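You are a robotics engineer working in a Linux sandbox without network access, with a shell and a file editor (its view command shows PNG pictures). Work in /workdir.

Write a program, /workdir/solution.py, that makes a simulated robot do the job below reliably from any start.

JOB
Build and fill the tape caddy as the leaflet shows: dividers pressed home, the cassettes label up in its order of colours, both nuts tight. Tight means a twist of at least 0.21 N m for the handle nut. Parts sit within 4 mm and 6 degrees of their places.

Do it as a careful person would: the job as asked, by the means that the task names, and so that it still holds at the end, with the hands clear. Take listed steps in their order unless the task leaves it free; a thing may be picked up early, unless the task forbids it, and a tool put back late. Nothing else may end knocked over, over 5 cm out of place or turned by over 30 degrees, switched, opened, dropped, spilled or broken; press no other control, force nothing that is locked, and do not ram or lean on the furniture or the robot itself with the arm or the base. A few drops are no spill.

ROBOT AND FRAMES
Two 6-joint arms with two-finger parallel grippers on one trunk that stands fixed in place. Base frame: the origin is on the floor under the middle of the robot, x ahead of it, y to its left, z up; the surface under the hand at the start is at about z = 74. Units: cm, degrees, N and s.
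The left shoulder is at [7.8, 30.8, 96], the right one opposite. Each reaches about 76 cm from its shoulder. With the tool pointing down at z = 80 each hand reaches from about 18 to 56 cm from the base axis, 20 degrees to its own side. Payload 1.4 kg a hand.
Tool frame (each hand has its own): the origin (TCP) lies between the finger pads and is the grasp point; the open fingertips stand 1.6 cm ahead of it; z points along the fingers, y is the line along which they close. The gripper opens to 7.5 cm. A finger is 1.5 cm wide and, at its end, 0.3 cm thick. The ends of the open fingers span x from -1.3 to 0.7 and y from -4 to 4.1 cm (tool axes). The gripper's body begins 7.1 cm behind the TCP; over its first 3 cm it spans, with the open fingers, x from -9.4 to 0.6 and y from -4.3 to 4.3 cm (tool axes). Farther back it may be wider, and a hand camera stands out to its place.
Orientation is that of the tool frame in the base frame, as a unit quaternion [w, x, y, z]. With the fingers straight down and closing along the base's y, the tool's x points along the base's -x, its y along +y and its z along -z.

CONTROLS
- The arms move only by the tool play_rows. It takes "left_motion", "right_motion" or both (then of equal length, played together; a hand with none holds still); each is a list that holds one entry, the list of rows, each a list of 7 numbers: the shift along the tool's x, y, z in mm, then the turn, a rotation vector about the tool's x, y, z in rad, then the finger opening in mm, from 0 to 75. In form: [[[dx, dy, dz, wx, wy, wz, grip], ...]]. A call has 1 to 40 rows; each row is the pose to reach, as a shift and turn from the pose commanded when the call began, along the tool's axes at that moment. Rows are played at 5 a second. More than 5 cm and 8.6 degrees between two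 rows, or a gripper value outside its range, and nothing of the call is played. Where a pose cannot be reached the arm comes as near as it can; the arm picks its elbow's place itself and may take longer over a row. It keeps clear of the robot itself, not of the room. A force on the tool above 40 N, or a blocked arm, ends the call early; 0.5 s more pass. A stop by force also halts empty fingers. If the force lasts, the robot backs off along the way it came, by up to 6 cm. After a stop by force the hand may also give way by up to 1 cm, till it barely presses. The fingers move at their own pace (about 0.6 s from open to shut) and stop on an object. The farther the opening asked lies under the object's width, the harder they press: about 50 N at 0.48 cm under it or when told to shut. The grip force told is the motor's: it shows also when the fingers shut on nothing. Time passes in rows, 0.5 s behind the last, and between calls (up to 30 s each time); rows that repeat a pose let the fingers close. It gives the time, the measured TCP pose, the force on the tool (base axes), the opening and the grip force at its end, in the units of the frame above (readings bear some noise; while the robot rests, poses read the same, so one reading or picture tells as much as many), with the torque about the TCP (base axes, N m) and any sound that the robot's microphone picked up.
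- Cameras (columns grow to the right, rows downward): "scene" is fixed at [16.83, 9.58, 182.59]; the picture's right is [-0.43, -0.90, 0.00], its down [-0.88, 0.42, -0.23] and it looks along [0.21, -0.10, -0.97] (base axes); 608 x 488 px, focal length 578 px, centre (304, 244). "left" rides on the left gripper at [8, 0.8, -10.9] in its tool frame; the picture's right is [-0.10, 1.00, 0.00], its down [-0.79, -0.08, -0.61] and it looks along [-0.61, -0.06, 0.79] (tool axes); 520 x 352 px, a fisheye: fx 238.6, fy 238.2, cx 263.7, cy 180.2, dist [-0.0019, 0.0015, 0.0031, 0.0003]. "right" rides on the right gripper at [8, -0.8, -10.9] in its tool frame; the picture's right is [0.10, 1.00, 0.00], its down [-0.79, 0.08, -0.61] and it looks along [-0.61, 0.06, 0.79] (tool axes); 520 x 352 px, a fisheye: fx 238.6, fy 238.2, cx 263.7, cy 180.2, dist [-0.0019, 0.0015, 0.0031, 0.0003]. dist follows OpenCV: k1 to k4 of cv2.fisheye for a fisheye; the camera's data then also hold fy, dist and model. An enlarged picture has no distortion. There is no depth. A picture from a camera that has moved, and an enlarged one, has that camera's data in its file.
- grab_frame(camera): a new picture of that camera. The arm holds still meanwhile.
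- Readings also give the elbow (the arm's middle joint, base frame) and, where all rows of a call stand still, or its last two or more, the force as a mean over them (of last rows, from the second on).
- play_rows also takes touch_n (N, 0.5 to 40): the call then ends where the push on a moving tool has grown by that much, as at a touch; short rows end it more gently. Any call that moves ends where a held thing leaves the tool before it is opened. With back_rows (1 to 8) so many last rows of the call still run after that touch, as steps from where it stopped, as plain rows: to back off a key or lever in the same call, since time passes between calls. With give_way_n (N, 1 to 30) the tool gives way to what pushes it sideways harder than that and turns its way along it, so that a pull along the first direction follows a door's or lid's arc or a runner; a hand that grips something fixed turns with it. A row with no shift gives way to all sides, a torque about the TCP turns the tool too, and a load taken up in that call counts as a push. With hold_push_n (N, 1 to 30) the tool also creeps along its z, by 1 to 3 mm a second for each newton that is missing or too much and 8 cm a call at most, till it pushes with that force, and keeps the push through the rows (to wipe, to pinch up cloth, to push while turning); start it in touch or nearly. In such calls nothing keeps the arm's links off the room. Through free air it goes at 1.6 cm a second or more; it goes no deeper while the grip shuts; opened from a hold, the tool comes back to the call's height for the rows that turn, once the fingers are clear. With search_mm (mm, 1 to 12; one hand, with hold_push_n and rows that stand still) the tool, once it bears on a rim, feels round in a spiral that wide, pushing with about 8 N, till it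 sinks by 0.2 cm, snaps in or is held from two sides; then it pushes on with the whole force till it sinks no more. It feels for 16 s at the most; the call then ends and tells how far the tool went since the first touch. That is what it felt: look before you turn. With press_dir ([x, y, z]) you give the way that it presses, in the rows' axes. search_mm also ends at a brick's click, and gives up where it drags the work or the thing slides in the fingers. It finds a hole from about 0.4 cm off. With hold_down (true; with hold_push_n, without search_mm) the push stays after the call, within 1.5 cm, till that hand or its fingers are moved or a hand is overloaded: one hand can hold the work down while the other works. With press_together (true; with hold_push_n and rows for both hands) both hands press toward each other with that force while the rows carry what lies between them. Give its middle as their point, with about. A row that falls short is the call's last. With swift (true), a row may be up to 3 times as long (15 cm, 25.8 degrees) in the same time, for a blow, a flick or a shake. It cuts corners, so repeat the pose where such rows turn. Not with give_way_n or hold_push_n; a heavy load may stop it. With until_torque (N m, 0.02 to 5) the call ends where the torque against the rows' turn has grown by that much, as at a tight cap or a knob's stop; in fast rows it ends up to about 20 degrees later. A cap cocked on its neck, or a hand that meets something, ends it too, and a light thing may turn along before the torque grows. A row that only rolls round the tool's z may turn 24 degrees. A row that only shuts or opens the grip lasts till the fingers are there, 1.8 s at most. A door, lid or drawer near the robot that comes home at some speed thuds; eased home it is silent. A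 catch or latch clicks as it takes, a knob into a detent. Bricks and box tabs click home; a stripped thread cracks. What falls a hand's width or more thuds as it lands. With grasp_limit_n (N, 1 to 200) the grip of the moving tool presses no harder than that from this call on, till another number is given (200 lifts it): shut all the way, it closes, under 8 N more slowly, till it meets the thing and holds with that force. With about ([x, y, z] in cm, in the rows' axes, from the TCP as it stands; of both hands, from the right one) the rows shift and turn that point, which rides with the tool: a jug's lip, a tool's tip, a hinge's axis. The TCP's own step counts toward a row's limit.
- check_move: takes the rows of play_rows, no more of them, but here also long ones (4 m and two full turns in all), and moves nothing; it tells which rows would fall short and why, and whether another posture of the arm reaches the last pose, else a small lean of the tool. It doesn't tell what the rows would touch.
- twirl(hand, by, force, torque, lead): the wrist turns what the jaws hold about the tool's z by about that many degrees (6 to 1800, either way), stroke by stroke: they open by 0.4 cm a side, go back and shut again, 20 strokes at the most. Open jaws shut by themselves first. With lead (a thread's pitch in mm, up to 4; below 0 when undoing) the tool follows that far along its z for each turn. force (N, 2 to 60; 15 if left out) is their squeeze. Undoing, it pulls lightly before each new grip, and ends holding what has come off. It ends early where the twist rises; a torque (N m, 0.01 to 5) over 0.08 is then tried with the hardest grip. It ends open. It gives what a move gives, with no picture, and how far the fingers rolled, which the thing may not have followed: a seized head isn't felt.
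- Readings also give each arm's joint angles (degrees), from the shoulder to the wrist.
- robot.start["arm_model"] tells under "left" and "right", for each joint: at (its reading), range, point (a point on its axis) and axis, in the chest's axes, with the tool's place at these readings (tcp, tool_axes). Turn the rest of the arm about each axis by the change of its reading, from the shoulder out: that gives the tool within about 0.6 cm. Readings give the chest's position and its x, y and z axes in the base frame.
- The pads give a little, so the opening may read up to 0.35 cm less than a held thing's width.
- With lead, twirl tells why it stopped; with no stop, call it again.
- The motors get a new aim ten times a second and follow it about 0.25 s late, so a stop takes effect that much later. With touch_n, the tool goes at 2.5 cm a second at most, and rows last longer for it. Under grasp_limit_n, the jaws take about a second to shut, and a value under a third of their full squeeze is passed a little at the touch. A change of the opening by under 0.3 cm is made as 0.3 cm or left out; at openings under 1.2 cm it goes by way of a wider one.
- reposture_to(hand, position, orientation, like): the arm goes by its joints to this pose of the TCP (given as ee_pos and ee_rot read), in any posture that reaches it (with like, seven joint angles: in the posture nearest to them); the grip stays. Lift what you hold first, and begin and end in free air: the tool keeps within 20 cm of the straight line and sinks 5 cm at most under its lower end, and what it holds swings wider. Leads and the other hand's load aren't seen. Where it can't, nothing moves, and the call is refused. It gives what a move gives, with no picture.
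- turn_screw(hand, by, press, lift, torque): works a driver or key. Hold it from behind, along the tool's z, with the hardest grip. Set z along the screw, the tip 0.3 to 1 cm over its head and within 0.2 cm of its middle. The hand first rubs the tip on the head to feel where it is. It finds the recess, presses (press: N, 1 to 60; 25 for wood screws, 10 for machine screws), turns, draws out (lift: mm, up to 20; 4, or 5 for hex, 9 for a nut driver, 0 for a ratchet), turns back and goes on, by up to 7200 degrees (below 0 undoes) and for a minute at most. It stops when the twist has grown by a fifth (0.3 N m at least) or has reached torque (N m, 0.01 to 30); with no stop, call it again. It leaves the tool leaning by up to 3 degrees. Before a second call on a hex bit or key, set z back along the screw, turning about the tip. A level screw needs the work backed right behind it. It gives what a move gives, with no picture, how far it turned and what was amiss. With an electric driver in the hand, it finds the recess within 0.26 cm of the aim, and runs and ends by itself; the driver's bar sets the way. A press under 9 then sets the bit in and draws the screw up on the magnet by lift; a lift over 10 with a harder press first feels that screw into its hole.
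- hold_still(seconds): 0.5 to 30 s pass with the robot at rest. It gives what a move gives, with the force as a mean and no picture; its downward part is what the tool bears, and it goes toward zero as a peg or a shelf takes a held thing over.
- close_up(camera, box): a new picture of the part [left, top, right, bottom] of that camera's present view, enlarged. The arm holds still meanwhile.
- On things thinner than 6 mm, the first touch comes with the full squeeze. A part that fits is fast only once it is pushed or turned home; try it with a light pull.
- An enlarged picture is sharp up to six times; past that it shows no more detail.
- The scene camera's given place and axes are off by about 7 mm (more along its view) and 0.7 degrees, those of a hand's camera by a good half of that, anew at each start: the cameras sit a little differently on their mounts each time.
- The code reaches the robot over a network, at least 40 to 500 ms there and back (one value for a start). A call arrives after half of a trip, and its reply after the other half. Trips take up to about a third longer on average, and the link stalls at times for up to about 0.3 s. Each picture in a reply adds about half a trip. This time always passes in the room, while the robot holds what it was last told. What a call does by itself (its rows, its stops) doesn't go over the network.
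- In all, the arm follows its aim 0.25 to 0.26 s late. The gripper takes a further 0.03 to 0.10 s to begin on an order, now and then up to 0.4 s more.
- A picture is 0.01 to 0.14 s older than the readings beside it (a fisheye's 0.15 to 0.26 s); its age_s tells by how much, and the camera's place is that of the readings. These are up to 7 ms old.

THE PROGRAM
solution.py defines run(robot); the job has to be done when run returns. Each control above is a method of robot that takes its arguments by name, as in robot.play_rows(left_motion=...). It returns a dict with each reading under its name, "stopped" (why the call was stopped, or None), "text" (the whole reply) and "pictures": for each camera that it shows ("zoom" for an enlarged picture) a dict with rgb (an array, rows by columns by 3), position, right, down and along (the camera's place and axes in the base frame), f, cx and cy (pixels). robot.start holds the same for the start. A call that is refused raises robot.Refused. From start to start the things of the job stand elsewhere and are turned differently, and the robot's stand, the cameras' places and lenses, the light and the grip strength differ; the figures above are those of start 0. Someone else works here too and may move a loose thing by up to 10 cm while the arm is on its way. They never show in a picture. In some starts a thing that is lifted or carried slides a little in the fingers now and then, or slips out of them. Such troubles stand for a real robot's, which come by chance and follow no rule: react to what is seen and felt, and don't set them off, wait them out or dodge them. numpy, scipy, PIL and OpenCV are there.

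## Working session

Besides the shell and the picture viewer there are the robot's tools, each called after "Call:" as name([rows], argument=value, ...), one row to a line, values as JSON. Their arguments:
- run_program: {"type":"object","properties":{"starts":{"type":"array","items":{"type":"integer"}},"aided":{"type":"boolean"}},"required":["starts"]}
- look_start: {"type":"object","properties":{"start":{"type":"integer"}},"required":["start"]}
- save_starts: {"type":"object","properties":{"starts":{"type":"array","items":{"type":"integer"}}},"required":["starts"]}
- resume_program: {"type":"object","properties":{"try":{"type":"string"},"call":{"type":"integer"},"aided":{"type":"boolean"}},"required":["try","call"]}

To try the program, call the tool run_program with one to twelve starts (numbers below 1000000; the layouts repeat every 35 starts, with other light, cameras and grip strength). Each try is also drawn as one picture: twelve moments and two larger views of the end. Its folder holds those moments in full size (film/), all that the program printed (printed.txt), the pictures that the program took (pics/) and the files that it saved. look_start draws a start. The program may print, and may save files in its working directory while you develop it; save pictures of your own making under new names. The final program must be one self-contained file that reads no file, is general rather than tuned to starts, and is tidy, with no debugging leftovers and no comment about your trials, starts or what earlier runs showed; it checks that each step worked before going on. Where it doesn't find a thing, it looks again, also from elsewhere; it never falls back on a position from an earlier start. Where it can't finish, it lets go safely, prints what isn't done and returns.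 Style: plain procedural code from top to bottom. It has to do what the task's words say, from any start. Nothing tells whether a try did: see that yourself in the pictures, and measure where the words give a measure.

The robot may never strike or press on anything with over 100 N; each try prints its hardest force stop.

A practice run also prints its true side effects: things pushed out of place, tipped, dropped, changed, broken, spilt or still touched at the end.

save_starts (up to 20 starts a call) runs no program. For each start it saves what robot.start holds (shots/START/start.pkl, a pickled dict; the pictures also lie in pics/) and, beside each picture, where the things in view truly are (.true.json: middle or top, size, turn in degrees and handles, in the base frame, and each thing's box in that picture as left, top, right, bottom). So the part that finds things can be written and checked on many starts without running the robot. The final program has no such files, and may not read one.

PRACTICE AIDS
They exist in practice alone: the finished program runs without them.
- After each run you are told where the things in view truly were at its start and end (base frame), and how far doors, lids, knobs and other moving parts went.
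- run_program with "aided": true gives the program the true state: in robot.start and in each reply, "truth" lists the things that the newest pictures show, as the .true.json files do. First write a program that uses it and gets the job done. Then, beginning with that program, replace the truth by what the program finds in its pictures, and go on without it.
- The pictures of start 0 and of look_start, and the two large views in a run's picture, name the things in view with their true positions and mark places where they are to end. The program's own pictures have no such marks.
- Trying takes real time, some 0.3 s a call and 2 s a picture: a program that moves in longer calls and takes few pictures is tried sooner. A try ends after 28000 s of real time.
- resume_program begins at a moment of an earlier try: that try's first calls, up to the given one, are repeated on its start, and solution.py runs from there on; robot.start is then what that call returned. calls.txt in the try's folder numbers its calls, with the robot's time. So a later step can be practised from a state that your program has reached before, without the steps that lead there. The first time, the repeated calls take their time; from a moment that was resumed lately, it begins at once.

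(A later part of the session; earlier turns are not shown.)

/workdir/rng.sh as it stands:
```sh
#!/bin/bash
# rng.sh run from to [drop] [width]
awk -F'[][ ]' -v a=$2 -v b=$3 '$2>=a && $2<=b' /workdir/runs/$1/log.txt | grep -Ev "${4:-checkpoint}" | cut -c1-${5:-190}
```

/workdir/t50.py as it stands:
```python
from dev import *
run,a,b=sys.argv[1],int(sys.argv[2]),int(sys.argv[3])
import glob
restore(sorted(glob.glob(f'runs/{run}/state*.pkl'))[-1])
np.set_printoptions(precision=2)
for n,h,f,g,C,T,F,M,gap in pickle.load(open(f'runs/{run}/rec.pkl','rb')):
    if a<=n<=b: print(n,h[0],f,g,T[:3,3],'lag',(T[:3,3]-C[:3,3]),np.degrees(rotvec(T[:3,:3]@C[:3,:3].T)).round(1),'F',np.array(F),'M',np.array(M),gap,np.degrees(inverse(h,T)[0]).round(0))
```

```bash
cd /workdir && ./rng.sh 052_start60 1895 1941 "guesses|holes|track scene|marks" 170 | head -70; python t50.py 052_start60 1904 1916; cat src/screw.py
```

```text
[1898 2554s 263] FITTED nut 2 0 [ 0.04  0.29  1.56 -0.11 -0.17 -0.1 ]
[1898 2554s 264] STROKE left 130 -0.707 [-0.71  0.    1.26]
[1903 2566s 264] settled 0 0.22 [-1.6  1.7 -0.4]
[1905 2566s 264] track left nut 2 share 0.919 86 surprise 0.844 [ 0.18  0.17  0.15 -0.09  0.04  0.14] 
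[1905 2566s 264] NUT 0 [-14.46  -0.    15.76] [56.54 -3.   74.01]
[1908 2569s 264] settled 3 0.149 [-1.4  0.9 -0.3]
[1912 2579s 264] play_rows ODD {'heard': 'thud'}
[1917 2586s 264] track left nut 2 share 0.124 89 surprise 0.072 [-0.01 -0.   -0.04 -0.01 -0.   -0.  ] 
[1917 2586s 264] NUT 0.361 [-14.46  -0.    15.76] [56.54 -3.   74.01]
[1920 2593s 264] track left base share 0.906 53 surprise 0.142 [-0.01  0.01  0.02  0.05  0.02  0.01] 
[1921 2593s 264] inspected nut 2 left [0.07 3.01 0.14 0.81] 72 [ 0.04  0.81 -0.65 -0.18  0.04  0.  ]
[1925 2601s 265] inspected nut 2 right [0.02 3.56 0.13 1.15] 60 [-0.21 -0.61 -1.15  0.05  0.03 -0.01]
[1926 2601s 266] COST 2.09
[1926 2601s 266] PLAN nut 2 0 [('left', 2.9, [57.7, 11.4, 89.6])]
[1929 2604s 266] track left nut 2 share 0.69 29 surprise 30.7 [-1.5   1.33 -0.12 -0.01 -9.89  0.22] WIDE
[1929 2604s 266] track left base share 0.898 98 surprise 2.64 [ 0.08 -0.14 -0.01 -0.08  0.02 -0.05] 
[1929 2604s 266] track left handle share 0.975 40 surprise 0.838 [-0.03 -0.01  0.01  0.08 -0.18 -0.23] 
[1929 2604s 267] track left upright 2 share 0.78 41 surprise 1.57 [-0.02  0.02  0.   -0.05  0.06  0.02] 
[1929 2604s 267] track left purple share 0.846 26 surprise 0.771 [ 0.   -0.02  0.01  0.07 -0.03 -0.02] 
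[1929 2604s 267] track left red share 0.75 32 surprise 2.97 [ 0.02 -0.02  0.03 -0.09  0.1   0.04] 
[1929 2604s 267] track left yellow share 0.96 25 surprise 0.373 [ 0.01 -0.01  0.01  0.   -0.02 -0.02] 
[1929 2604s 267] track left green share 0.829 35 surprise 0.418 [ 0.01  0.   -0.02 -0.01  0.03 -0.07] 
[1929 2604s 267] track left orange share 0.769 26 surprise 0.573 [ 0.01 -0.01  0.02 -0.13 -0.02  0.13] 
[1929 2604s 267] track left blue share 0.853 34 surprise 0.476 [ 0.01  0.01 -0.01  0.04  0.01 -0.04] 
[1929 2604s 267] SETBACK pick
[1930 2604s 268] COST 2.14
[1930 2604s 268] PLAN nut 2 0 [('left', 2.9, [57.7, 11.4, 89.6])]
[1933 2608s 269] track left nut 2 share 0.258 31 surprise 1.97 [-0.    0.06 -0.15 -0.04 -0.08  0.02] 
[1933 2608s 269] track left base share 0.846 65 surprise 2.07 [-0.13  0.09  0.01  0.04  0.06  0.1 ] 
[1933 2608s 269] track left handle share 0.906 32 surprise 1.75 [-0.02  0.02  0.02  0.05 -0.07 -0.1 ] 
[1933 2608s 269] track left upright 2 share 0.826 46 surprise 0.537 [-0.01  0.01  0.   -0.06  0.02  0.01] 
[1933 2608s 269] track left purple share 0.762 21 surprise 1.89 [-0.   -0.02  0.05  0.03 -0.04  0.03] 
[1933 2608s 269] track left red share 0.861 36 surprise 0.912 [ 0.01 -0.01  0.01  0.    0.05 -0.03] 
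[1933 2608s 269] track left black share 0.938 16 surprise 1.81 [ 0.02  0.    0.06 -0.13  0.04  0.07] 
[1933 2608s 269] track left yellow share 0.826 23 surprise 0.0976 [ 0.01 -0.   -0.01  0.01 -0.02 -0.03] 
[1933 2608s 269] track left green share 0.886 35 surprise 0.421 [ 0.    0.   -0.01  0.06  0.04 -0.07] 
[1933 2608s 269] track left orange share 0.708 24 surprise 1.39 [ 0.    0.    0.03 -0.05 -0.04  0.02] 
[1933 2608s 269] track left blue share 0.8 35 surprise 0.271 [-0.01 -0.01  0.01 -0.08 -0.03  0.  ] 
[1933 2608s 269] LOST nut 2
[1933 2608s 269] SETBACK pick
[1941 2624s 272] track left nut 2 share 0.978 46 surprise 3.38 [-0.17 -0.28 -0.12 -0.08  0.11 -0.17] 
[1941 2624s 272] confirm nut 2 True
[1941 2624s 273] COST inf
[1941 2624s 273] PLAN nut 2 0 []
[1941 2624s 273] FAILED nut 2
[1941 2624s 273] LOST nut 2
[1941 2624s 273] checkpoint 
1906 l nudge settle [58.78 10.2  91.71] lag [0.03 0.1  0.23] [ 0.1 -0.4 -0.1] F [-2.1  2.  -0.7] M [ 0.02 -0.05  0.03] 4.64 [ 29.  62.  30.  69. 133.  71.]
1907 l nudge settle [58.37 10.3  91.24] lag [-0.2   0.09 -0.25] [ 0.3  0.5 -0.3] F [ 3.  -2.2  0.6] M [ 0.01 -0.01  0.01] 4.64 [ 29.  61.  33.  68. 133.  71.]
1908 l nudge settle [58.43 10.23 91.57] lag [-0.18 -0.04 -0.26] [-0.   0.4 -0.2] F [-1.4  0.9 -0.3] M [-0.02  0.03  0.  ] 4.64 [ 29.  60.  34.  67. 133.  72.]
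1909 l set_grip tighten [58.31 10.37 91.58] lag [-0.3   0.1  -0.25] [ 0.3  0.6 -0.2] F [ 0.13 -0.04  0.01] M [-0.01  0.02 -0.02] 2.86 [ 29.  60.  35.  68. 133.  72.]
1910 l sink tighten [58.29 10.4  91.5 ] lag [-0.3   0.13 -0.18] [ 0.3  0.5 -0.2] F [ 1.3 -1.9  2.4] M [-0.02  0.06  0.03] 2.86 [ 29.  59.  36.  67. 133.  72.]
1911 l follow swing [58.95 11.76 91.89] lag [ 0.06 -0.17  0.4 ] [-1.1 -0.9 -0.2] F [-4.7  0.1 -0.5] M [-0.04 -0.01  0.02] 2.86 [ 10.  59.  37.  64.  46. -65.]
1912 l set_grip tighten [58.68 11.94 91.3 ] lag [-0.21  0.01 -0.19] [-0.2  0.4 -0.1] F [ 0.89 -0.16 -0.09] M [-0.01  0.03  0.01] 4.56 [ 10.  59.  36.  66.  47. -66.]
1913 l sink tighten [58.88 11.95 92.13] lag [-0.09  0.03  0.13] [-0.3 -0.3 -0.1] F [-2.8 -0.4 -1. ] M [ 0.   -0.04  0.03] 4.56 [ 10.  60.  34.  67.  47. -66.]
1914 l follow swing [58.27 10.43 92.28] lag [-0.05 -0.04  0.08] [-0.4 -0.1 -0.4] F [-2.5  2.5 -0.9] M [ 0.    0.03 -0.01] 4.56 [ 29.  61.  32.  70. 134.  71.]


# ---------------------------------------------------------------- screwing a nut down

NUT_HOME, LEAD, STRIDE, TIGHT = PLATE + 12.85, 0.125, 10 * DEG, 0.36


def best_stroke(name, whim):
    """The hand, the grasp and the angles from and to which a nut on its rod is turned farthest in one go."""
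    G, _, cost = grasps("nut")
    some = np.flatnonzero(G[:, 2, 2] < -0.3)
    G, cost, turns = G[some], cost[some] + whim * RANDOM.random(len(some)), np.arange(0, -72, -1) * STRIDE
    home = where("base") @ shift([VALUE[name][0, 3], 0, NUT_HOME])
    T, boxes, best = (home @ spin(turns[:36]) @ G[:, None]).reshape(-1, 4, 4), obstacles([name]), (0, None)
    for hand in HANDS:
        crowd = np.where(np.minimum(solve(hand, T)[1], solve(hand, up(1.5) @ T)[1]) > 4, 0, np.inf)
        crowd[crowd == 0] = crowd_cost(hand, T[crowd == 0], np.full(np.sum(crowd == 0), 4.0), [np.eye(4)], boxes)
        for most, worth in ((0.38, 1.0), (0.6, 0.6)):
            free, run = np.tile(crowd.reshape(-1, 36) < most, 2), np.zeros((len(G), 72))
            for k in range(1, 72):
                run[:, k] = (run[:, k - 1] + 1) * (free[:, k] & free[:, k - 1])
            score = worth * np.minimum(run, 20) / (cost + 0.5 * (1 + G[:, 2, 2]))[:, None]
            g, k = np.unravel_index(np.argmax(score), score.shape)
            if score[g, k] > best[0]:
                best = (score[g, k], (hand, G[g], turns[k] + min(run[g, k], 24) * STRIDE, turns[k]))
    return best[1]


def swing(hand, centre, angle):
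    """Turn the tool about the plumb line through a point. While the fingers are shut, it sinks with the thread."""
    slope = LEAD / (2 * np.pi) * (ARM[hand]["grip"] == 0)
    angles = np.linspace(0, angle, int(abs(angle) / (7 * DEG)) + 2)
    return follow(hand, [up(slope * a) @ about(centre, a) @ where(hand) for a in angles[1:]])


def wrench(hand, centre, span):
    """Turn a nut on in small steps with the hardest grip, unless it proves free.
    Gives the highest twist felt, in N m, and the angle turned."""
    set_grip(hand, 0, grasp_limit_n=200)
    peak, turned = 0.0, 0.0
    while peak < TIGHT and turned < min(span, (9 if peak < 0.12 else 70) * DEG):
        reply = swing(hand, centre, -2.5 * DEG)
        twist = reply[hand + "_wrist_torque"][2] + np.cross(where(hand)[:3, 3] - centre, ARM[hand]["force"])[2] / 100
        peak, turned = max(peak, twist), turned + 2.5 * DEG
        log("twist", twist, ARM[hand]["force"], reply.get("heard"))
    return peak, turned


def tighten(name, whim):
    """Run a nut that sits on its rod down, stroke by stroke, and pull it tight. Tells whether it is."""
    stroke = best_stroke(name, whim)
    if stroke is None:
        return False
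    hand, G, first, last = stroke
    tips, tight, pulls = np.array([(0, s * 2.3, 1.5) for s in (-1, 1)]), False, 0

    def tool(angle):
        return where("base") @ shift(VALUE[name][:3, 3]) @ spin(angle) @ G

    ARM[hand]["grip"], planned, top = 46.0, tool(first), VALUE[name][2, 3]
    hover = up(hover_height(hand, planned, 1.5)) @ planned
    log("STROKE", hand, (first - last) / DEG, G[2, 2], G[:3, 3])
    sweep = [solve_exactly(hand, tool(angle)) for angle in np.linspace(first, last, 5)]
    if not approach(hand, solve_exactly(hand, hover), sweep):
        return False
    settle(hand, hover, tips, 0.25)
    for turns in np.arange(0, 12, (first - last) / (2 * np.pi)):
        loosen(name, variances([0.01, 0.01, 0.08], 0.1))
        loosen("base", slack("base", 0.03, 0.1))
        if look(hand, ["base"], corners_of(name), 200)["base"] is False and not in_place("base"):
            break
        gone, height = look(hand, [name], border=20)[name] is False, VALUE[name][2, 3]
        log("NUT", turns, VALUE[name][:3, 3], where("base")[:3, 3])
        idle = height > max(top - LEAD * (turns - 3) / 2, NUT_HOME + 0.3)
        if gone or idle or np.linalg.norm((tool(first) - planned)[:2, 3]) > 1:
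            break
        settle(hand, tool(first), tips, 0.13)
        centre, peak, turned = where(name)[:3, 3], 0, 0
        if height < NUT_HOME + 0.22:
            peak, turned = wrench(hand, centre, first - last)
            pulls += peak > 0.28
            tight = peak > TIGHT or pulls > 2
        if peak < 0.2:
            set_grip(hand, 0, grasp_limit_n=18)
            if height > SEAT["nut"] - 0.2:
                sink(hand, 0.15)
            swing(hand, centre, last - first + turned)
        set_grip(hand, 4.6)
        if tight:
            break
        sink(hand, -0.5)
        swing(hand, centre, first - last if peak < 0.2 else turned)
        take_in(LINK["robot"].hold_still(seconds=0.5))
    rise(hand, hover_height(hand, where(hand), 2.5))
    if not tight and VALUE[name][2, 3] > SEAT["nut"] - 0.4 and not ROOM["moved"]:
        inspect(name, VALUE[name], hand)
    return tight
```

```bash
cd /workdir && cat src/fit.py
```

```text
# ---------------------------------------------------------------- fitting a part to the base

def lower_corners(name):
    corners = corners_of(name)
    return corners[np.argsort(corners[:, 2])[:4]]


def doubt(name):
    """The standard error, sideways, of a held part's lower corners against the base."""
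    T, _, cov = relative("base", name)
    J = [T[:2, :3] @ np.c_[np.eye(3), -np.cross(np.eye(3), p)] for p in apply(inv(where(name)), lower_corners(name))]
    return max(np.linalg.eigvalsh(j @ cov @ j.T).max() for j in J) ** 0.5


def tool_for(name, seat, height=0.0):
    """The tool's pose that holds a part so high over its seat."""
    return up(height) @ where("base") @ seat @ inv(VALUE[name])


def height_over(name, seat):
    return relative("base", name)[0][2, 3] - seat[2, 3] + bent(PARENT[name])


def watch(name, seat):
    """Bring the free hand's camera to where it sees a held part from the side. Tells whether it got there."""
    hand, points = PARENT[name], corners_of(name)
    own = unit((points.mean(0) - where(hand + " camera")[:3, 3]) * [1, 1, 0])
    ARM[hand]["claims"] = [solve_exactly(hand, tool_for(name, seat, h)) for h in (0, 3)]
    ARM[other(hand)]["grip"] = 75.0
    q = find_view(other(hand), points, (20, 34), lambda sight: 3 * (sight @ own) ** 2, [name], (15, 60))
    there = q is not None and go(other(hand), q)
    ARM[hand]["claims"] = []
    return there


def sight_in(name, seat, cameras):
    """Measure where a part stands against the base. Tells whether the base is still in its place."""
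    beside = [n for n in riders("base") if kind_of(n) == "divider" and 1 < abs(VALUE[n][0, 3] - seat[0, 3]) < 4]
    for camera in cameras:
        points = np.vstack([corners_of(name), lower_corners(name) - 2.0 * UP])
        if look(camera, ["base"], points, 200 if camera in HANDS else 90)["base"] is False:
            if not in_place("base"):
                return False
            if camera in HANDS:
                loosen(camera + " stretch", STRETCH)
        look(camera, ["base", *beside, name], points, 20 if camera in HANDS else 40)
        log("sighted", camera, "doubt %.3f" % doubt(name), offset(seat, relative("base", name)[0]) * [1, 1, 1, 57, 57, 57])
    return True


def bear_down(hand, point, forces, depth):
    """Push a point of the tool straight down, harder and harder, till something snaps or gives way by depth.
    Tells whether it did either."""
    top, rest, snaps = apply(where(hand), point)[2] + bent(hand), ARM[hand]["joints"], ROOM["snaps"]
    for force in forces:
        reply = push(hand, rest, point, force)
        sunk = top - apply(where(hand), point)[2] - bent(hand)
        done = ROOM["snaps"] > snaps or sunk > depth
        log("push", force, sunk, ARM[hand]["force"], reply.get("heard"))
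        if done or reply["stopped"] or ARM[hand]["force"][2] > 31:
            break
    relax(hand)
    return done


def press_top(hand, name, most):
    """Press on the middle of a part's top with the shut fingertips, which hover over it."""
    set_grip(hand, 0, grasp_limit_n=20)
    R = where(hand)[:3, :3]
    tip = np.array([-np.clip(4 * R[2, 0], -0.55, 0.55), 0, 1.6])
    top = where(name)[:3, 3] * [1, 1, 0] + corners_of(name)[:, 2].max() * UP
    T = pose(R, top - R @ tip)
    if workable(hand, T, PICK_PATH[:1], name, 0.0):
        nudge(hand, up(0.7) @ T)
        settle(hand, up(0.7) @ T, tip[None], 0.1)
        free = feel(hand)
        for _ in range(8):
            sink(hand, 0.25, 0.2, T)
            if touching(hand, free):
                bear_down(hand, tip, range(6, most, 4), 1.2)
                break
        rise(hand, 2.5)
    set_grip(hand, 4)


def astray(pic, name, seat):
    """Match a part in its seat and as if caught on what it has to pass. Gives the best match's share of edges and
    how far that lies from the seat, as a share of what is allowed, or None if the picture can't tell."""
    caught = [(RAIL / 2, 0.083), (RAIL / 2, -0.083)] if kind_of(name) == "cassette" else [(1.1, 0)]
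    fits = []
    for z, lean in caught + [(0, 0)]:
        set_block(name, up(z) @ seat @ pose(rot([lean, 0, 0]), 0 * UP), variances([0.1, 0.25, 0.2], [2, 2, 1]), "base")
        fit = fit_thing(pic, name)
        miss = offset(seat, moved(VALUE[name], fit["change"])) / [0.4, 0.55, 0.35, 3.2 * DEG, 5.5 * DEG, 5.5 * DEG]
        fits.append((fit["share"] - 0.03 * (z > 0), np.abs(miss).max()))
    log("inspected", name, pic["camera"], np.array(fits).ravel(), fit["count"], miss)
    if vanished(pic, name) or fit["count"] > 27 and max(fits)[0] < 0.4:
        return 0.0, np.inf
    if fit["count"] < 12 or max(fits)[0] < 0.55:
        return None
    set_block(name, seat, variances([0.08, 0.1, 0.05], [0.5, 2, 1]), "base")
    track(pic, name)
    keep(pic, [name])
    return max(fits)


def inspect(name, seat, hand):
    """Look from the side whether a part sits on its seat. If it doesn't, it counts as loose again."""
    sights, good, bad, length = [], 0, 0, where(name)[:3, np.argmax(SIZE[kind_of(name)][:2])]
    for camera, distances in ((hand, (16, 28)), (other(hand), (18, 34)), (hand, (22, 36)), (other(hand), (24, 40))):
        if abs(good - bad) < 2 and take_view(camera, corners_of(name), distances, hidden=[name], slopes=(25, 55),
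                                             liking=lambda sight: unlike(sights)(sight) + 5 * (sight @ length) ** 2):
            sights.append(sight_line(camera, where(name)[:3, 3]))
            if look(camera, ["base"], corners_of(name), 200)["base"] is False and not in_place("base"):
                relocate("base")
                continue
            seen = astray(snapshot(camera, corners_of(name), 20), name, seat)
            if seen:
                good += (seen[1] < 1) * (2 if seen[0] > 0.85 and seen[1] < 0.6 else 1)
                bad += seen[1] >= 1
    if bad > good:
        attach(name, None)
        loosen(name, variances(0.3, 4))
    return bad <= good


def finish(name, seat, snaps):
    """Press a divider home, let go of the part and check it. Tells whether it sits as it should."""
    hand, kind = PARENT[name], THING[name]["kind"]
    if kind == "divider" and ROOM["snaps"] == snaps:
        bear_down(hand, VALUE[name][:3, 3], range(8, 32, 4), 0.7)
    play_left = variances([0.08, 0.08, 0.2], [1, 1, 30 if kind in ROUND else 0.8])
    let_go(name, "base", seat, play_left / 12 if ROOM["snaps"] > snaps else play_left)
    for _ in range(3):
        if kind == "divider" and ROOM["snaps"] == snaps and sight_in(name, seat, [hand]):
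            press_top(hand, name, 48)
    log("FITTED", name, ROOM["snaps"] - snaps, offset(seat, VALUE[name]) * [10, 10, 10, 57, 57, 57])
    return kind == "nut" or kind == "divider" and ROOM["snaps"] > snaps or inspect(name, seat, hand)


def line_up(name, seat, height, off, tolerance):
    """Hold a part so high over its seat and so far off its line."""
    hand, T = PARENT[name], shift(off) @ tool_for(name, seat, height)
    if holding(name):
        settle(hand, T, apply(inv(where(hand)), lower_corners(name)), tolerance)


def threaded(name, seat):
    """Whether a held part is on a rod, where it jams as soon as it leans."""
    kind = kind_of(name)
    return kind in ("upright", "handle") and holding(name) and height_over(name, seat) < ENTRY[kind] - 1


def unthread(name, seat):
    """Draw a part back up its rod in short steps, easing off where it jams. If it stays on, leave it there."""
    hand = PARENT[name]
    for _ in range(24):
        if threaded(name, seat):
            step = 1.0 if lag(hand) > -0.9 else -0.3
            goal = reading_for(hand, tool_for(name, seat, height_over(name, seat) + step))
            play(hand, line(ARM[hand]["command"], goal, 0.3) + [goal])
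    if threaded(name, seat):
        lay_down(hand)


def lower(name, seat, gate, floor, off):
    """Lower a held part past the height of a gate, at first so far off its line, till it is down to the floor
    or something stops it or pushes it aside. Tells whether it got all the way."""
    hand, kind = PARENT[name], THING[name]["kind"]
    free, leeway = feel(hand), 0.27 if kind == "cassette" and not floor else 0.45
    for _ in range(36):
        height, aside = height_over(name, seat), offset(seat, relative("base", name)[0])[:2]
        if not holding(name) or height < floor - 0.12:
            break
        if height > 0.3 and np.linalg.norm(aside) > leeway + np.linalg.norm(off) + 0.6 * threaded(name, seat):
            log("ASIDE", aside)
            return False
        if touching(hand, free):
            if height < 0.4 or kind == "cassette" or not bear_down(hand, VALUE[name][:3, 3], (5, 7.5, 10), 0.3):
                break
            if threaded(name, seat):
                nudge(hand, tool_for(name, seat, height_over(name, seat)))
            continue
        guided = height < gate - 0.5
        depth = np.clip(height - max(floor, 1.5), 0.3, 1.3) if guided else 0.28
        sink(hand, depth, 0.3, shift(off * (not guided)) @ tool_for(name, seat))
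        log("sink", lag(hand), ARM[hand]["force"], offset(seat, relative("base", name)[0]) * [10, 10, 10, 57, 57, 57])
    return holding(name) and height_over(name, seat) < floor + dict(cassette=0.25, nut=0.3).get(kind, 0.45)


def pass_gate(name, seat, gate, floor, ways):
    """Bring a held part down past the height at which it could catch on something; where it does, measure again
    and try a little to each side, in two ways. Tells whether it got down to the floor."""
    hand, (a, b) = PARENT[name], 0.15 * np.array(ways)
    for attempt, off in enumerate([0 * a, 0 * a, a, -a, 0 * a, b, -b]):
        if not holding(name) or lag(hand) > 1 and height_over(name, seat) > gate + 1.3:
            return False
        if not off.any():
            if not sight_in(name, seat, [hand, "scene"]):
                return False
            unsure = attempt or doubt(name) > 0.03 or leap(THING[name]["gripped"], VALUE[name]) > 0.5
            if unsure and watch(name, seat) and not sight_in(name, seat, [other(hand)]):
                return False
        if np.abs(offset(seat, relative("base", name)[0]) / [1.5, 1.5, np.inf, 0.2, 0.2, 0.4]).max() > 1:
            log("ASKEW")
            return False
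        off = where("base")[:3, :2] @ off
        line_up(name, seat, gate + 0.35, off, 0.06)
        if lower(name, seat, gate, floor, off):
            return True
        unthread(name, seat)
        if not holding(name) or height_over(name, seat) > gate + 1.3:
            return False
        log("BLOCKED", name, height_over(name, seat))
        sink(hand, min(height_over(name, seat) - gate - 0.55, 0) - max(lag(hand), 0.2))
        loosen("base", slack("base", 0.05, 0.15))
        if holding(name):
            check_hold(name)
    return False


def fit(name, seat):
    """Lower a held part into its seat, given in the base's frame, and let go. Tells whether it went home."""
    hand, kind, snaps = PARENT[name], THING[name]["kind"], ROOM["snaps"]
    beside = kind == "cassette" and abs(seat[0, 3] - MIDDLE) > 2.5 * PITCH
    aside = where("base")[:3, 0] * np.sign(MIDDLE - seat[0, 3]) * beside
    q = solve_exactly(hand, shift(1.2 * aside) @ tool_for(name, seat, HOVER[kind]))
    there = approach(hand, q, [solve_exactly(hand, tool_for(name, seat))])
    if not (check_hold(name) and there and sight_in(name, seat, [hand])):
        return False
    path = fitting_path(kind, where("base") @ seat)
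    if not workable(hand, tool_for(name, seat), path, name, opening_for(kind, THING[name]["width"])):
        log("not workable")
        return False
    line_up(name, seat, HOVER[kind], aside, 0.25)
    nudge(hand, shift(0.35 * aside) @ tool_for(name, seat, ENTRY[kind] + 0.55), 0.8)
    gates = [(ENTRY[kind], 0, [(0, 1), (1, 0)])]
    if kind == "cassette":
        gates = [(ENTRY[kind], RAIL + 0.6, [(1, 0), (2, 0)]), (RAIL, 0, [(0, 1), (0, 2)])]
    if all(pass_gate(name, seat, *gate) for gate in gates):
        return finish(name, seat, snaps)
    if PARENT[name] == hand:
        rise(hand, max(HOVER[kind] - height_over(name, seat), 1.5))
        check_hold(name)
    return False


def orient(name):
    """Look at a part's end faces till it is known which one has the dowel holes or the label."""
    kind, sights = THING[name]["kind"], []
    for k in range(8):
        if name not in THING or THING[name].get("oriented") or ROOM["moved"]:
            break
        T = where(name)
        hand = nearer_hand(T[:3, 3]) if k % 4 < 3 else other(nearer_hand(T[:3, 3]))
        side = np.sign(T[2, 2] if abs(T[2, 2]) > 0.7 else (-1) ** k * T[:3, 2] @ (ARM[hand]["foot"] - T[:3, 3]))
        face = apply(T, [(0, s * y, side * SIZE[kind][2] / 2) for y in MARKED[kind] for s in (-1, 1)])
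        if take_view(hand, face, (16, 32), hidden=[name], slopes=(20, 88),
                     liking=lambda s: 15 * np.maximum(0.68 + side * s @ T[:3, 2], 0) + 0.3 * unlike(sights)(s)):
            sights.append(sight_line(hand, T[:3, 3]))
            if check_things(hand, [name], border=90, neighbours=True) and not THING[name].get("oriented"):
                check_things(hand, [name], border=15)
    return name in THING and "oriented" in THING[name] and not ROOM["moved"]
```

```bash
cd /workdir && wc -l src/*.py && cat src/job.py
```

```text
   241 src/act.py
    54 src/cam.py
    58 src/coll.py
    40 src/devcal.py
    12 src/devcal_fn.py
    26 src/devjob.py
    39 src/devmove.py
    48 src/devrun.py
    17 src/devtruth.py
    94 src/drag.py
    67 src/exp0.py
    41 src/exp1.py
    32 src/exp10.py
    18 src/exp11.py
     9 src/exp12.py
    23 src/exp13.py
    14 src/exp14.py
     1 src/exp15.py
     7 src/exp16.py
     8 src/exp17.py
     5 src/exp18.py
    19 src/exp19.py
    31 src/exp2.py
    37 src/exp20.py
    25 src/exp3.py
    18 src/exp4.py
     5 src/exp5.py
     8 src/exp6.py
    15 src/exp7.py
    17 src/exp8.py
    35 src/exp9.py
   307 src/find.py
   265 src/fit.py
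    38 src/goal.py
   216 src/job.py
   166 src/kin.py
   313 src/look.py
   351 src/move.py
   150 src/parts.py
   215 src/plan.py
    97 src/screw.py
   110 src/shapes.py
   172 src/state.py
   214 src/survey.py
   130 src/track.py
  3808 total


# ---------------------------------------------------------------- the job

PATIENCE = 7200.0


def refresh():
    """Check that all loose things still are where they were, and find those that aren't."""
    if not any(ARM[hand]["held"] for hand in HANDS):
        check_table()
    for name in sorted(ROOM["moved"], key=lambda name: (name not in FIXTURES, name)):
        if name in FIXTURES:
            relocate(name)
        else:
            search([name])
    ROOM["moved"].clear()


def caddy_space(height):
    """The box that the caddy fills once it is built up to this height, with a margin."""
    return where("base") @ shift([MIDDLE, 0, height / 2]), np.array([ROD + 2.0, 6.4, height / 2 + 0.8])


def set_aside(name, in_front=0.0):
    """Move a part, held or not, to a free place on the table, leaving so much room in front of the base.
    Tells whether that worked."""
    middle, half = caddy_space(ROD_TOP)
    spaces = [(middle, half), (shift(-in_front * AHEAD) @ middle, half + [in_front, 0, 0])]
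    for attempt in range(4):
        if name not in THING:
            return False
        if attempt == 2 and holding(name):
            rise(PARENT[name], 5)
        poses = table_poses(THING[name]["kind"], obstacles([name]) + spaces, 4 + 3 * attempt)
        steady = min([toll for _, toll, _, _ in poses], default=0) + 0.07 * (1 + attempt)
        goals = [T for T, toll, _, _ in poses if toll < steady]
        path = list(up(0.3 * attempt * holding(name)) @ PICK_PATH)
        steps = plan_transfer(name, goals, path, spots=0, whim=0.25 * attempt) if goals else []
        log("ASIDE PLAN", name, [(s[0], float(s[3]), s[4][:3, 3].round(1).tolist()) for s in steps])
        if steps and (holding(name) or pick(name, *steps[0][:4])) and put(name, steps[0][4]):
            return True
        refresh()
    return False


def clear_way(name, x):
    """Set aside a loose part that keeps the hands from this part or from its seat, or else draw the part or the
    base closer. Tells whether anything was moved."""
    ends = np.array([where(name)[:3, 3], apply(where("base"), [x, 0, PLATE])])
    near = sorted((n for n in loose_parts() if n != name), key=lambda n: box_gap(ends, *blocks_of(n)[0]).min())
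    for group in [[n] for n in near[:4]] + [near[:3], near]:
        if plan_fitting(name, x, without=group) and any(set_aside(n) for n in group):
            return True
    return name in THING and (ease_base(51) if can_pick(name, obstacles([name])) else draw_closer(name))


def draw_base(limit=np.inf):
    """Draw the base closer, a few cm at a time and keeping it square, while the hands hardly reach its high seats
    or it stands farther ahead than the limit."""
    def cost(T):
        return 0.5 * strain(T) + 8 * max(T[0, 3] - limit, 0) + (T[0, 0] / 0.07) ** 2

    needed = next((cm for cm in range(14) if not strain(shift(-cm * AHEAD) @ where("base"))), 0)
    limit = min(limit, where("base")[0, 3] - needed - 1.5) if needed else limit
    for _ in range(12):
        T, fixed = where("base"), obstacles(["base", *riders("base"), *loose_parts()])
        if not strain(T) and T[0, 3] < limit + 0.5:
            break
        pulls = [(x, across, along) for x in RODS for across in (0, 2.5, 4.5) for along in (0, 3, -3)]
        gain, pull = max([(cost(T) - cost(base_motion(*pull) @ T), pull) for pull in pulls
                          if stays_clear("base", base_motion(*pull), fixed)], default=(0, None))
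        if gain < 1:
            break
        ahead = [name for name in loose_parts() if not stays_clear("base", base_motion(*pull), blocks_of(name))]
        if not (any(set_aside(name, 9) for name in ahead) if ahead else drag_base(*pull)) and not ROOM["moved"]:
            break
        refresh()


def ease_base(nearest):
    """Draw the base a little closer, unless it is that near already or has the handle on. Tells whether it did."""
    before = where("base")[0, 3]
    if before > nearest and PARENT.get("handle") != "base":
        draw_base(before - 4)
    return where("base")[0, 3] < before - 0.5


def draw_closer(name):
    """Draw a part closer, or else the base if that stands before it. Tells whether that may have helped."""
    x, y, _ = (where(name) - where("base"))[:3, 3]
    return hook(name) or 0 < x < 24 and abs(y) < 24 and ease_base(40)


def make_room(names, height):
    """Move those of the parts away that the caddy would shut in once it is built up to this height."""
    for name in names:
        for _ in range(9):
            if name not in loose_parts() or can_pick(name, obstacles([name]) + [caddy_space(height)]):
                break
            log("SHUT IN", name)
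            if can_pick(name, obstacles([name])) and set_aside(name):
                break
            if name in loose_parts() and not draw_closer(name) and not ROOM["moved"]:
                break
            refresh()


def install(name, x, insist):
    """Bring a part to its seat at x along the base, with as many regrasps as it takes, and if it is a nut,
    tighten it. Tells whether that is done."""
    setbacks = misfits = 0
    while setbacks < 10 and ROOM["clock"] < PATIENCE:
        refresh()
        if name not in THING and not search([name]):
            return False
        if PARENT[name] != "base":
            if THING[name]["kind"] in MARKED and not orient(name):
                setbacks += 1 if ROOM["moved"] else 4
                continue
            steps = plan_fitting(name, x, whim=0.25 * setbacks)
            log("PLAN", name, 0.0, [(s[0], float(s[3]), s[4][:3, 3].round(1).tolist()) for s in steps])
            if not steps:
                if not (set_aside(name) if holding(name) else insist and clear_way(name, x)):
                    return False
                setbacks += 1
                continue
            seat = inv(where("base")) @ steps[-1][4]
            if not holding(name) and not pick(name, *steps[0][:4]):
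                log("SETBACK pick")
                setbacks += 1
                continue
            if len(steps) > 1:
                setbacks += 0.3 if put(name, steps[0][4]) else 1
                continue
            if not fit(name, seat):
                log("SETBACK fit")
                setbacks, misfits = setbacks + 1, misfits + (not ROOM["moved"])
                if misfits == 2 and holding(name) and set_aside(name):
                    THING[name].pop("oriented", None)
                misfits %= 2
                continue
        if name not in NUTS or tighten(name, 0.1 * setbacks):
            return True
        setbacks += 1
    return False


def do_step(names, seats):
    """Fit like parts to their seats, each to one that is near it. Gives the names of those left over."""
    tries, seats = {name: [] for name in names}, list(seats)

    def trouble(name, x):
        miss = np.sum((relative("base", name)[0][:2, 3] - [x, 0]) ** 2) if name in THING else 1e4
        return 1e6 * miss if name in riders("base") else miss + 1e4 * tries[name].count(x)

    while tries:
        names = list(tries)
        cost = np.array([[trouble(name, x) for x in seats] for name in names])
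        failures, _, name, x = min((len(tries[names[i]]), cost[i, k], names[i], seats[k])
                                   for i, k in zip(*linear_sum_assignment(cost)))
        if failures == 4:
            break
        if install(name, x, failures > 0):
            del tries[name]
            seats.remove(x)
            log("DONE", name)
        else:
            log("FAILED", name)
            tries[name].append(x)
            if holding(name) and not set_aside(name) and holding(name):
                lay_down(PARENT[name])
            elif name in LAST_SEEN and name in loose_parts():
                forget(name)  # After a fall it may lie otherwise than it seemed to.
        checkpoint()
    return list(tries)


def steps_for(order):
    """The leaflet's steps: the parts, their seats along the base and the height that the caddy then has."""
    return [(DIVIDERS, SEATS_AT["divider"], PLATE + 3.8), (UPRIGHTS, RODS, PLATE + 10.5),
            *[([colour], [x], PLATE + 10.5) for colour, x in zip(order, SEATS_AT["cassette"])],
            (["handle"], [MIDDLE], PLATE + 12.1), (NUTS, RODS, ROD_TOP), (["bottle"], [RECESS], ROD_TOP)]


def clear_hands():
    """Put down whatever is still in a hand and take both arms out of the way."""
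    for hand in HANDS:
        with suppress(LINK["robot"].Refused, LookupError):
            if holding(ARM[hand]["held"]):
                set_aside(ARM[hand]["held"])
        with suppress(LINK["robot"].Refused):
            lay_down(hand)
    for hand in HANDS * 2:
        with suppress(LINK["robot"].Refused):
            park(hand)


def run(robot):
    LINK["robot"] = robot
    start_filter(robot.start)
    undone = DIVIDERS + UPRIGHTS + list(COLOURS) + ["handle"] + NUTS + ["bottle"]
    try:
        order = survey()
        for names, seats, height in steps_for(order) if order else []:
            if "handle" in undone:
                draw_base()
            make_room([name for name in undone if name not in names or name in DIVIDERS], height)
            left = do_step(names, seats)
            undone = [name for name in undone if name in left or name not in names]
            if left:
                break
    except (robot.Refused, LookupError) as trouble:
        print("Stopped early:", trouble)
    clear_hands()
    print("Not done: " + ", ".join(undone) if undone else "The caddy is built and filled.")
```

```bash
cd /workdir && cat src/screw.py
```

```text
# ---------------------------------------------------------------- screwing a nut down

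NUT_HOME, LEAD, STRIDE, TIGHT = PLATE + 12.85, 0.125, 10 * DEG, 0.36


def best_stroke(name, whim):
    """The hand, the grasp and the angles from and to which a nut on its rod is turned farthest in one go."""
    G, _, cost = grasps("nut")
    some = np.flatnonzero(G[:, 2, 2] < -0.3)
    G, cost, turns = G[some], cost[some] + whim * RANDOM.random(len(some)), np.arange(0, -72, -1) * STRIDE
    home = where("base") @ shift([VALUE[name][0, 3], 0, NUT_HOME])
    T, boxes, best = (home @ spin(turns[:36]) @ G[:, None]).reshape(-1, 4, 4), obstacles([name]), (0, None)
    for hand in HANDS:
        crowd = np.where(np.minimum(solve(hand, T)[1], solve(hand, up(1.5) @ T)[1]) > 4, 0, np.inf)
        crowd[crowd == 0] = crowd_cost(hand, T[crowd == 0], np.full(np.sum(crowd == 0), 4.0), [np.eye(4)], boxes)
        for most, worth in ((0.38, 1.0), (0.6, 0.6)):
            free, run = np.tile(crowd.reshape(-1, 36) < most, 2), np.zeros((len(G), 72))
            for k in range(1, 72):
                run[:, k] = (run[:, k - 1] + 1) * (free[:, k] & free[:, k - 1])
            score = worth * np.minimum(run, 20) / (cost + 0.5 * (1 + G[:, 2, 2]))[:, None]
            g, k = np.unravel_index(np.argmax(score), score.shape)
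            if score[g, k] > best[0]:
                best = (score[g, k], (hand, G[g], turns[k] + min(run[g, k], 24) * STRIDE, turns[k]))
    return best[1]


def swing(hand, centre, angle):
    """Turn the tool about the plumb line through a point. While the fingers are shut, it sinks with the thread."""
    slope = LEAD / (2 * np.pi) * (ARM[hand]["grip"] == 0)
    angles = np.linspace(0, angle, int(abs(angle) / (7 * DEG)) + 2)
    return follow(hand, [up(slope * a) @ about(centre, a) @ where(hand) for a in angles[1:]])


def wrench(hand, centre, span):
    """Turn a nut on in small steps with the hardest grip, unless it proves free.
    Gives the highest twist felt, in N m, and the angle turned."""
    set_grip(hand, 0, grasp_limit_n=200)
    peak, turned = 0.0, 0.0
    while peak < TIGHT and turned < min(span, (9 if peak < 0.12 else 70) * DEG):
        reply = swing(hand, centre, -2.5 * DEG)
        twist = reply[hand + "_wrist_torque"][2] + np.cross(where(hand)[:3, 3] - centre, ARM[hand]["force"])[2] / 100
        peak, turned = max(peak, twist), turned + 2.5 * DEG
        log("twist", twist, ARM[hand]["force"], reply.get("heard"))
    return peak, turned


def tighten(name, whim):
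    """Run a nut that sits on its rod down, stroke by stroke, and pull it tight. Tells whether it is."""
    stroke = best_stroke(name, whim)
    if stroke is None:
        return False
    hand, G, first, last = stroke
    tips, tight, pulls = np.array([(0, s * 2.3, 1.5) for s in (-1, 1)]), False, 0

    def tool(angle):
        return where("base") @ shift(VALUE[name][:3, 3]) @ spin(angle) @ G

    ARM[hand]["grip"], planned, top = 46.0, tool(first), VALUE[name][2, 3]
    hover = up(hover_height(hand, planned, 1.5)) @ planned
    log("STROKE", hand, (first - last) / DEG, G[2, 2], G[:3, 3])
    sweep = [solve_exactly(hand, tool(angle)) for angle in np.linspace(first, last, 5)]
    if not approach(hand, solve_exactly(hand, hover), sweep):
        return False
    settle(hand, hover, tips, 0.25)
    for turns in np.arange(0, 12, (first - last) / (2 * np.pi)):
        loosen(name, variances([0.01, 0.01, 0.08], 0.1))
        loosen("base", slack("base", 0.03, 0.1))
        if look(hand, ["base"], corners_of(name), 200)["base"] is False and not in_place("base"):
            break
        gone, height = look(hand, [name], border=20)[name] is False, VALUE[name][2, 3]
        log("NUT", turns, VALUE[name][:3, 3], where("base")[:3, 3])
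        idle = height > max(top - LEAD * (turns - 3) / 2, NUT_HOME + 0.3)
        if gone or idle or np.linalg.norm((tool(first) - planned)[:2, 3]) > 1:
            break
        settle(hand, tool(first), tips, 0.13)
        centre, peak, turned = where(name)[:3, 3], 0, 0
        if height < NUT_HOME + 0.22:
            peak, turned = wrench(hand, centre, first - last)
            pulls += peak > 0.28
            tight = peak > TIGHT or pulls > 2
        if peak < 0.2:
            set_grip(hand, 0, grasp_limit_n=18)
            if height > SEAT["nut"] - 0.2:
                sink(hand, 0.15)
            swing(hand, centre, last - first + turned)
        set_grip(hand, 4.6)
        if tight:
            break
        sink(hand, -0.5)
        swing(hand, centre, first - last if peak < 0.2 else turned)
        take_in(LINK["robot"].hold_still(seconds=0.5))
    rise(hand, hover_height(hand, where(hand), 2.5))
    if not tight and VALUE[name][2, 3] > SEAT["nut"] - 0.4 and not ROOM["moved"]:
        inspect(name, VALUE[name], hand)
    return tight
```

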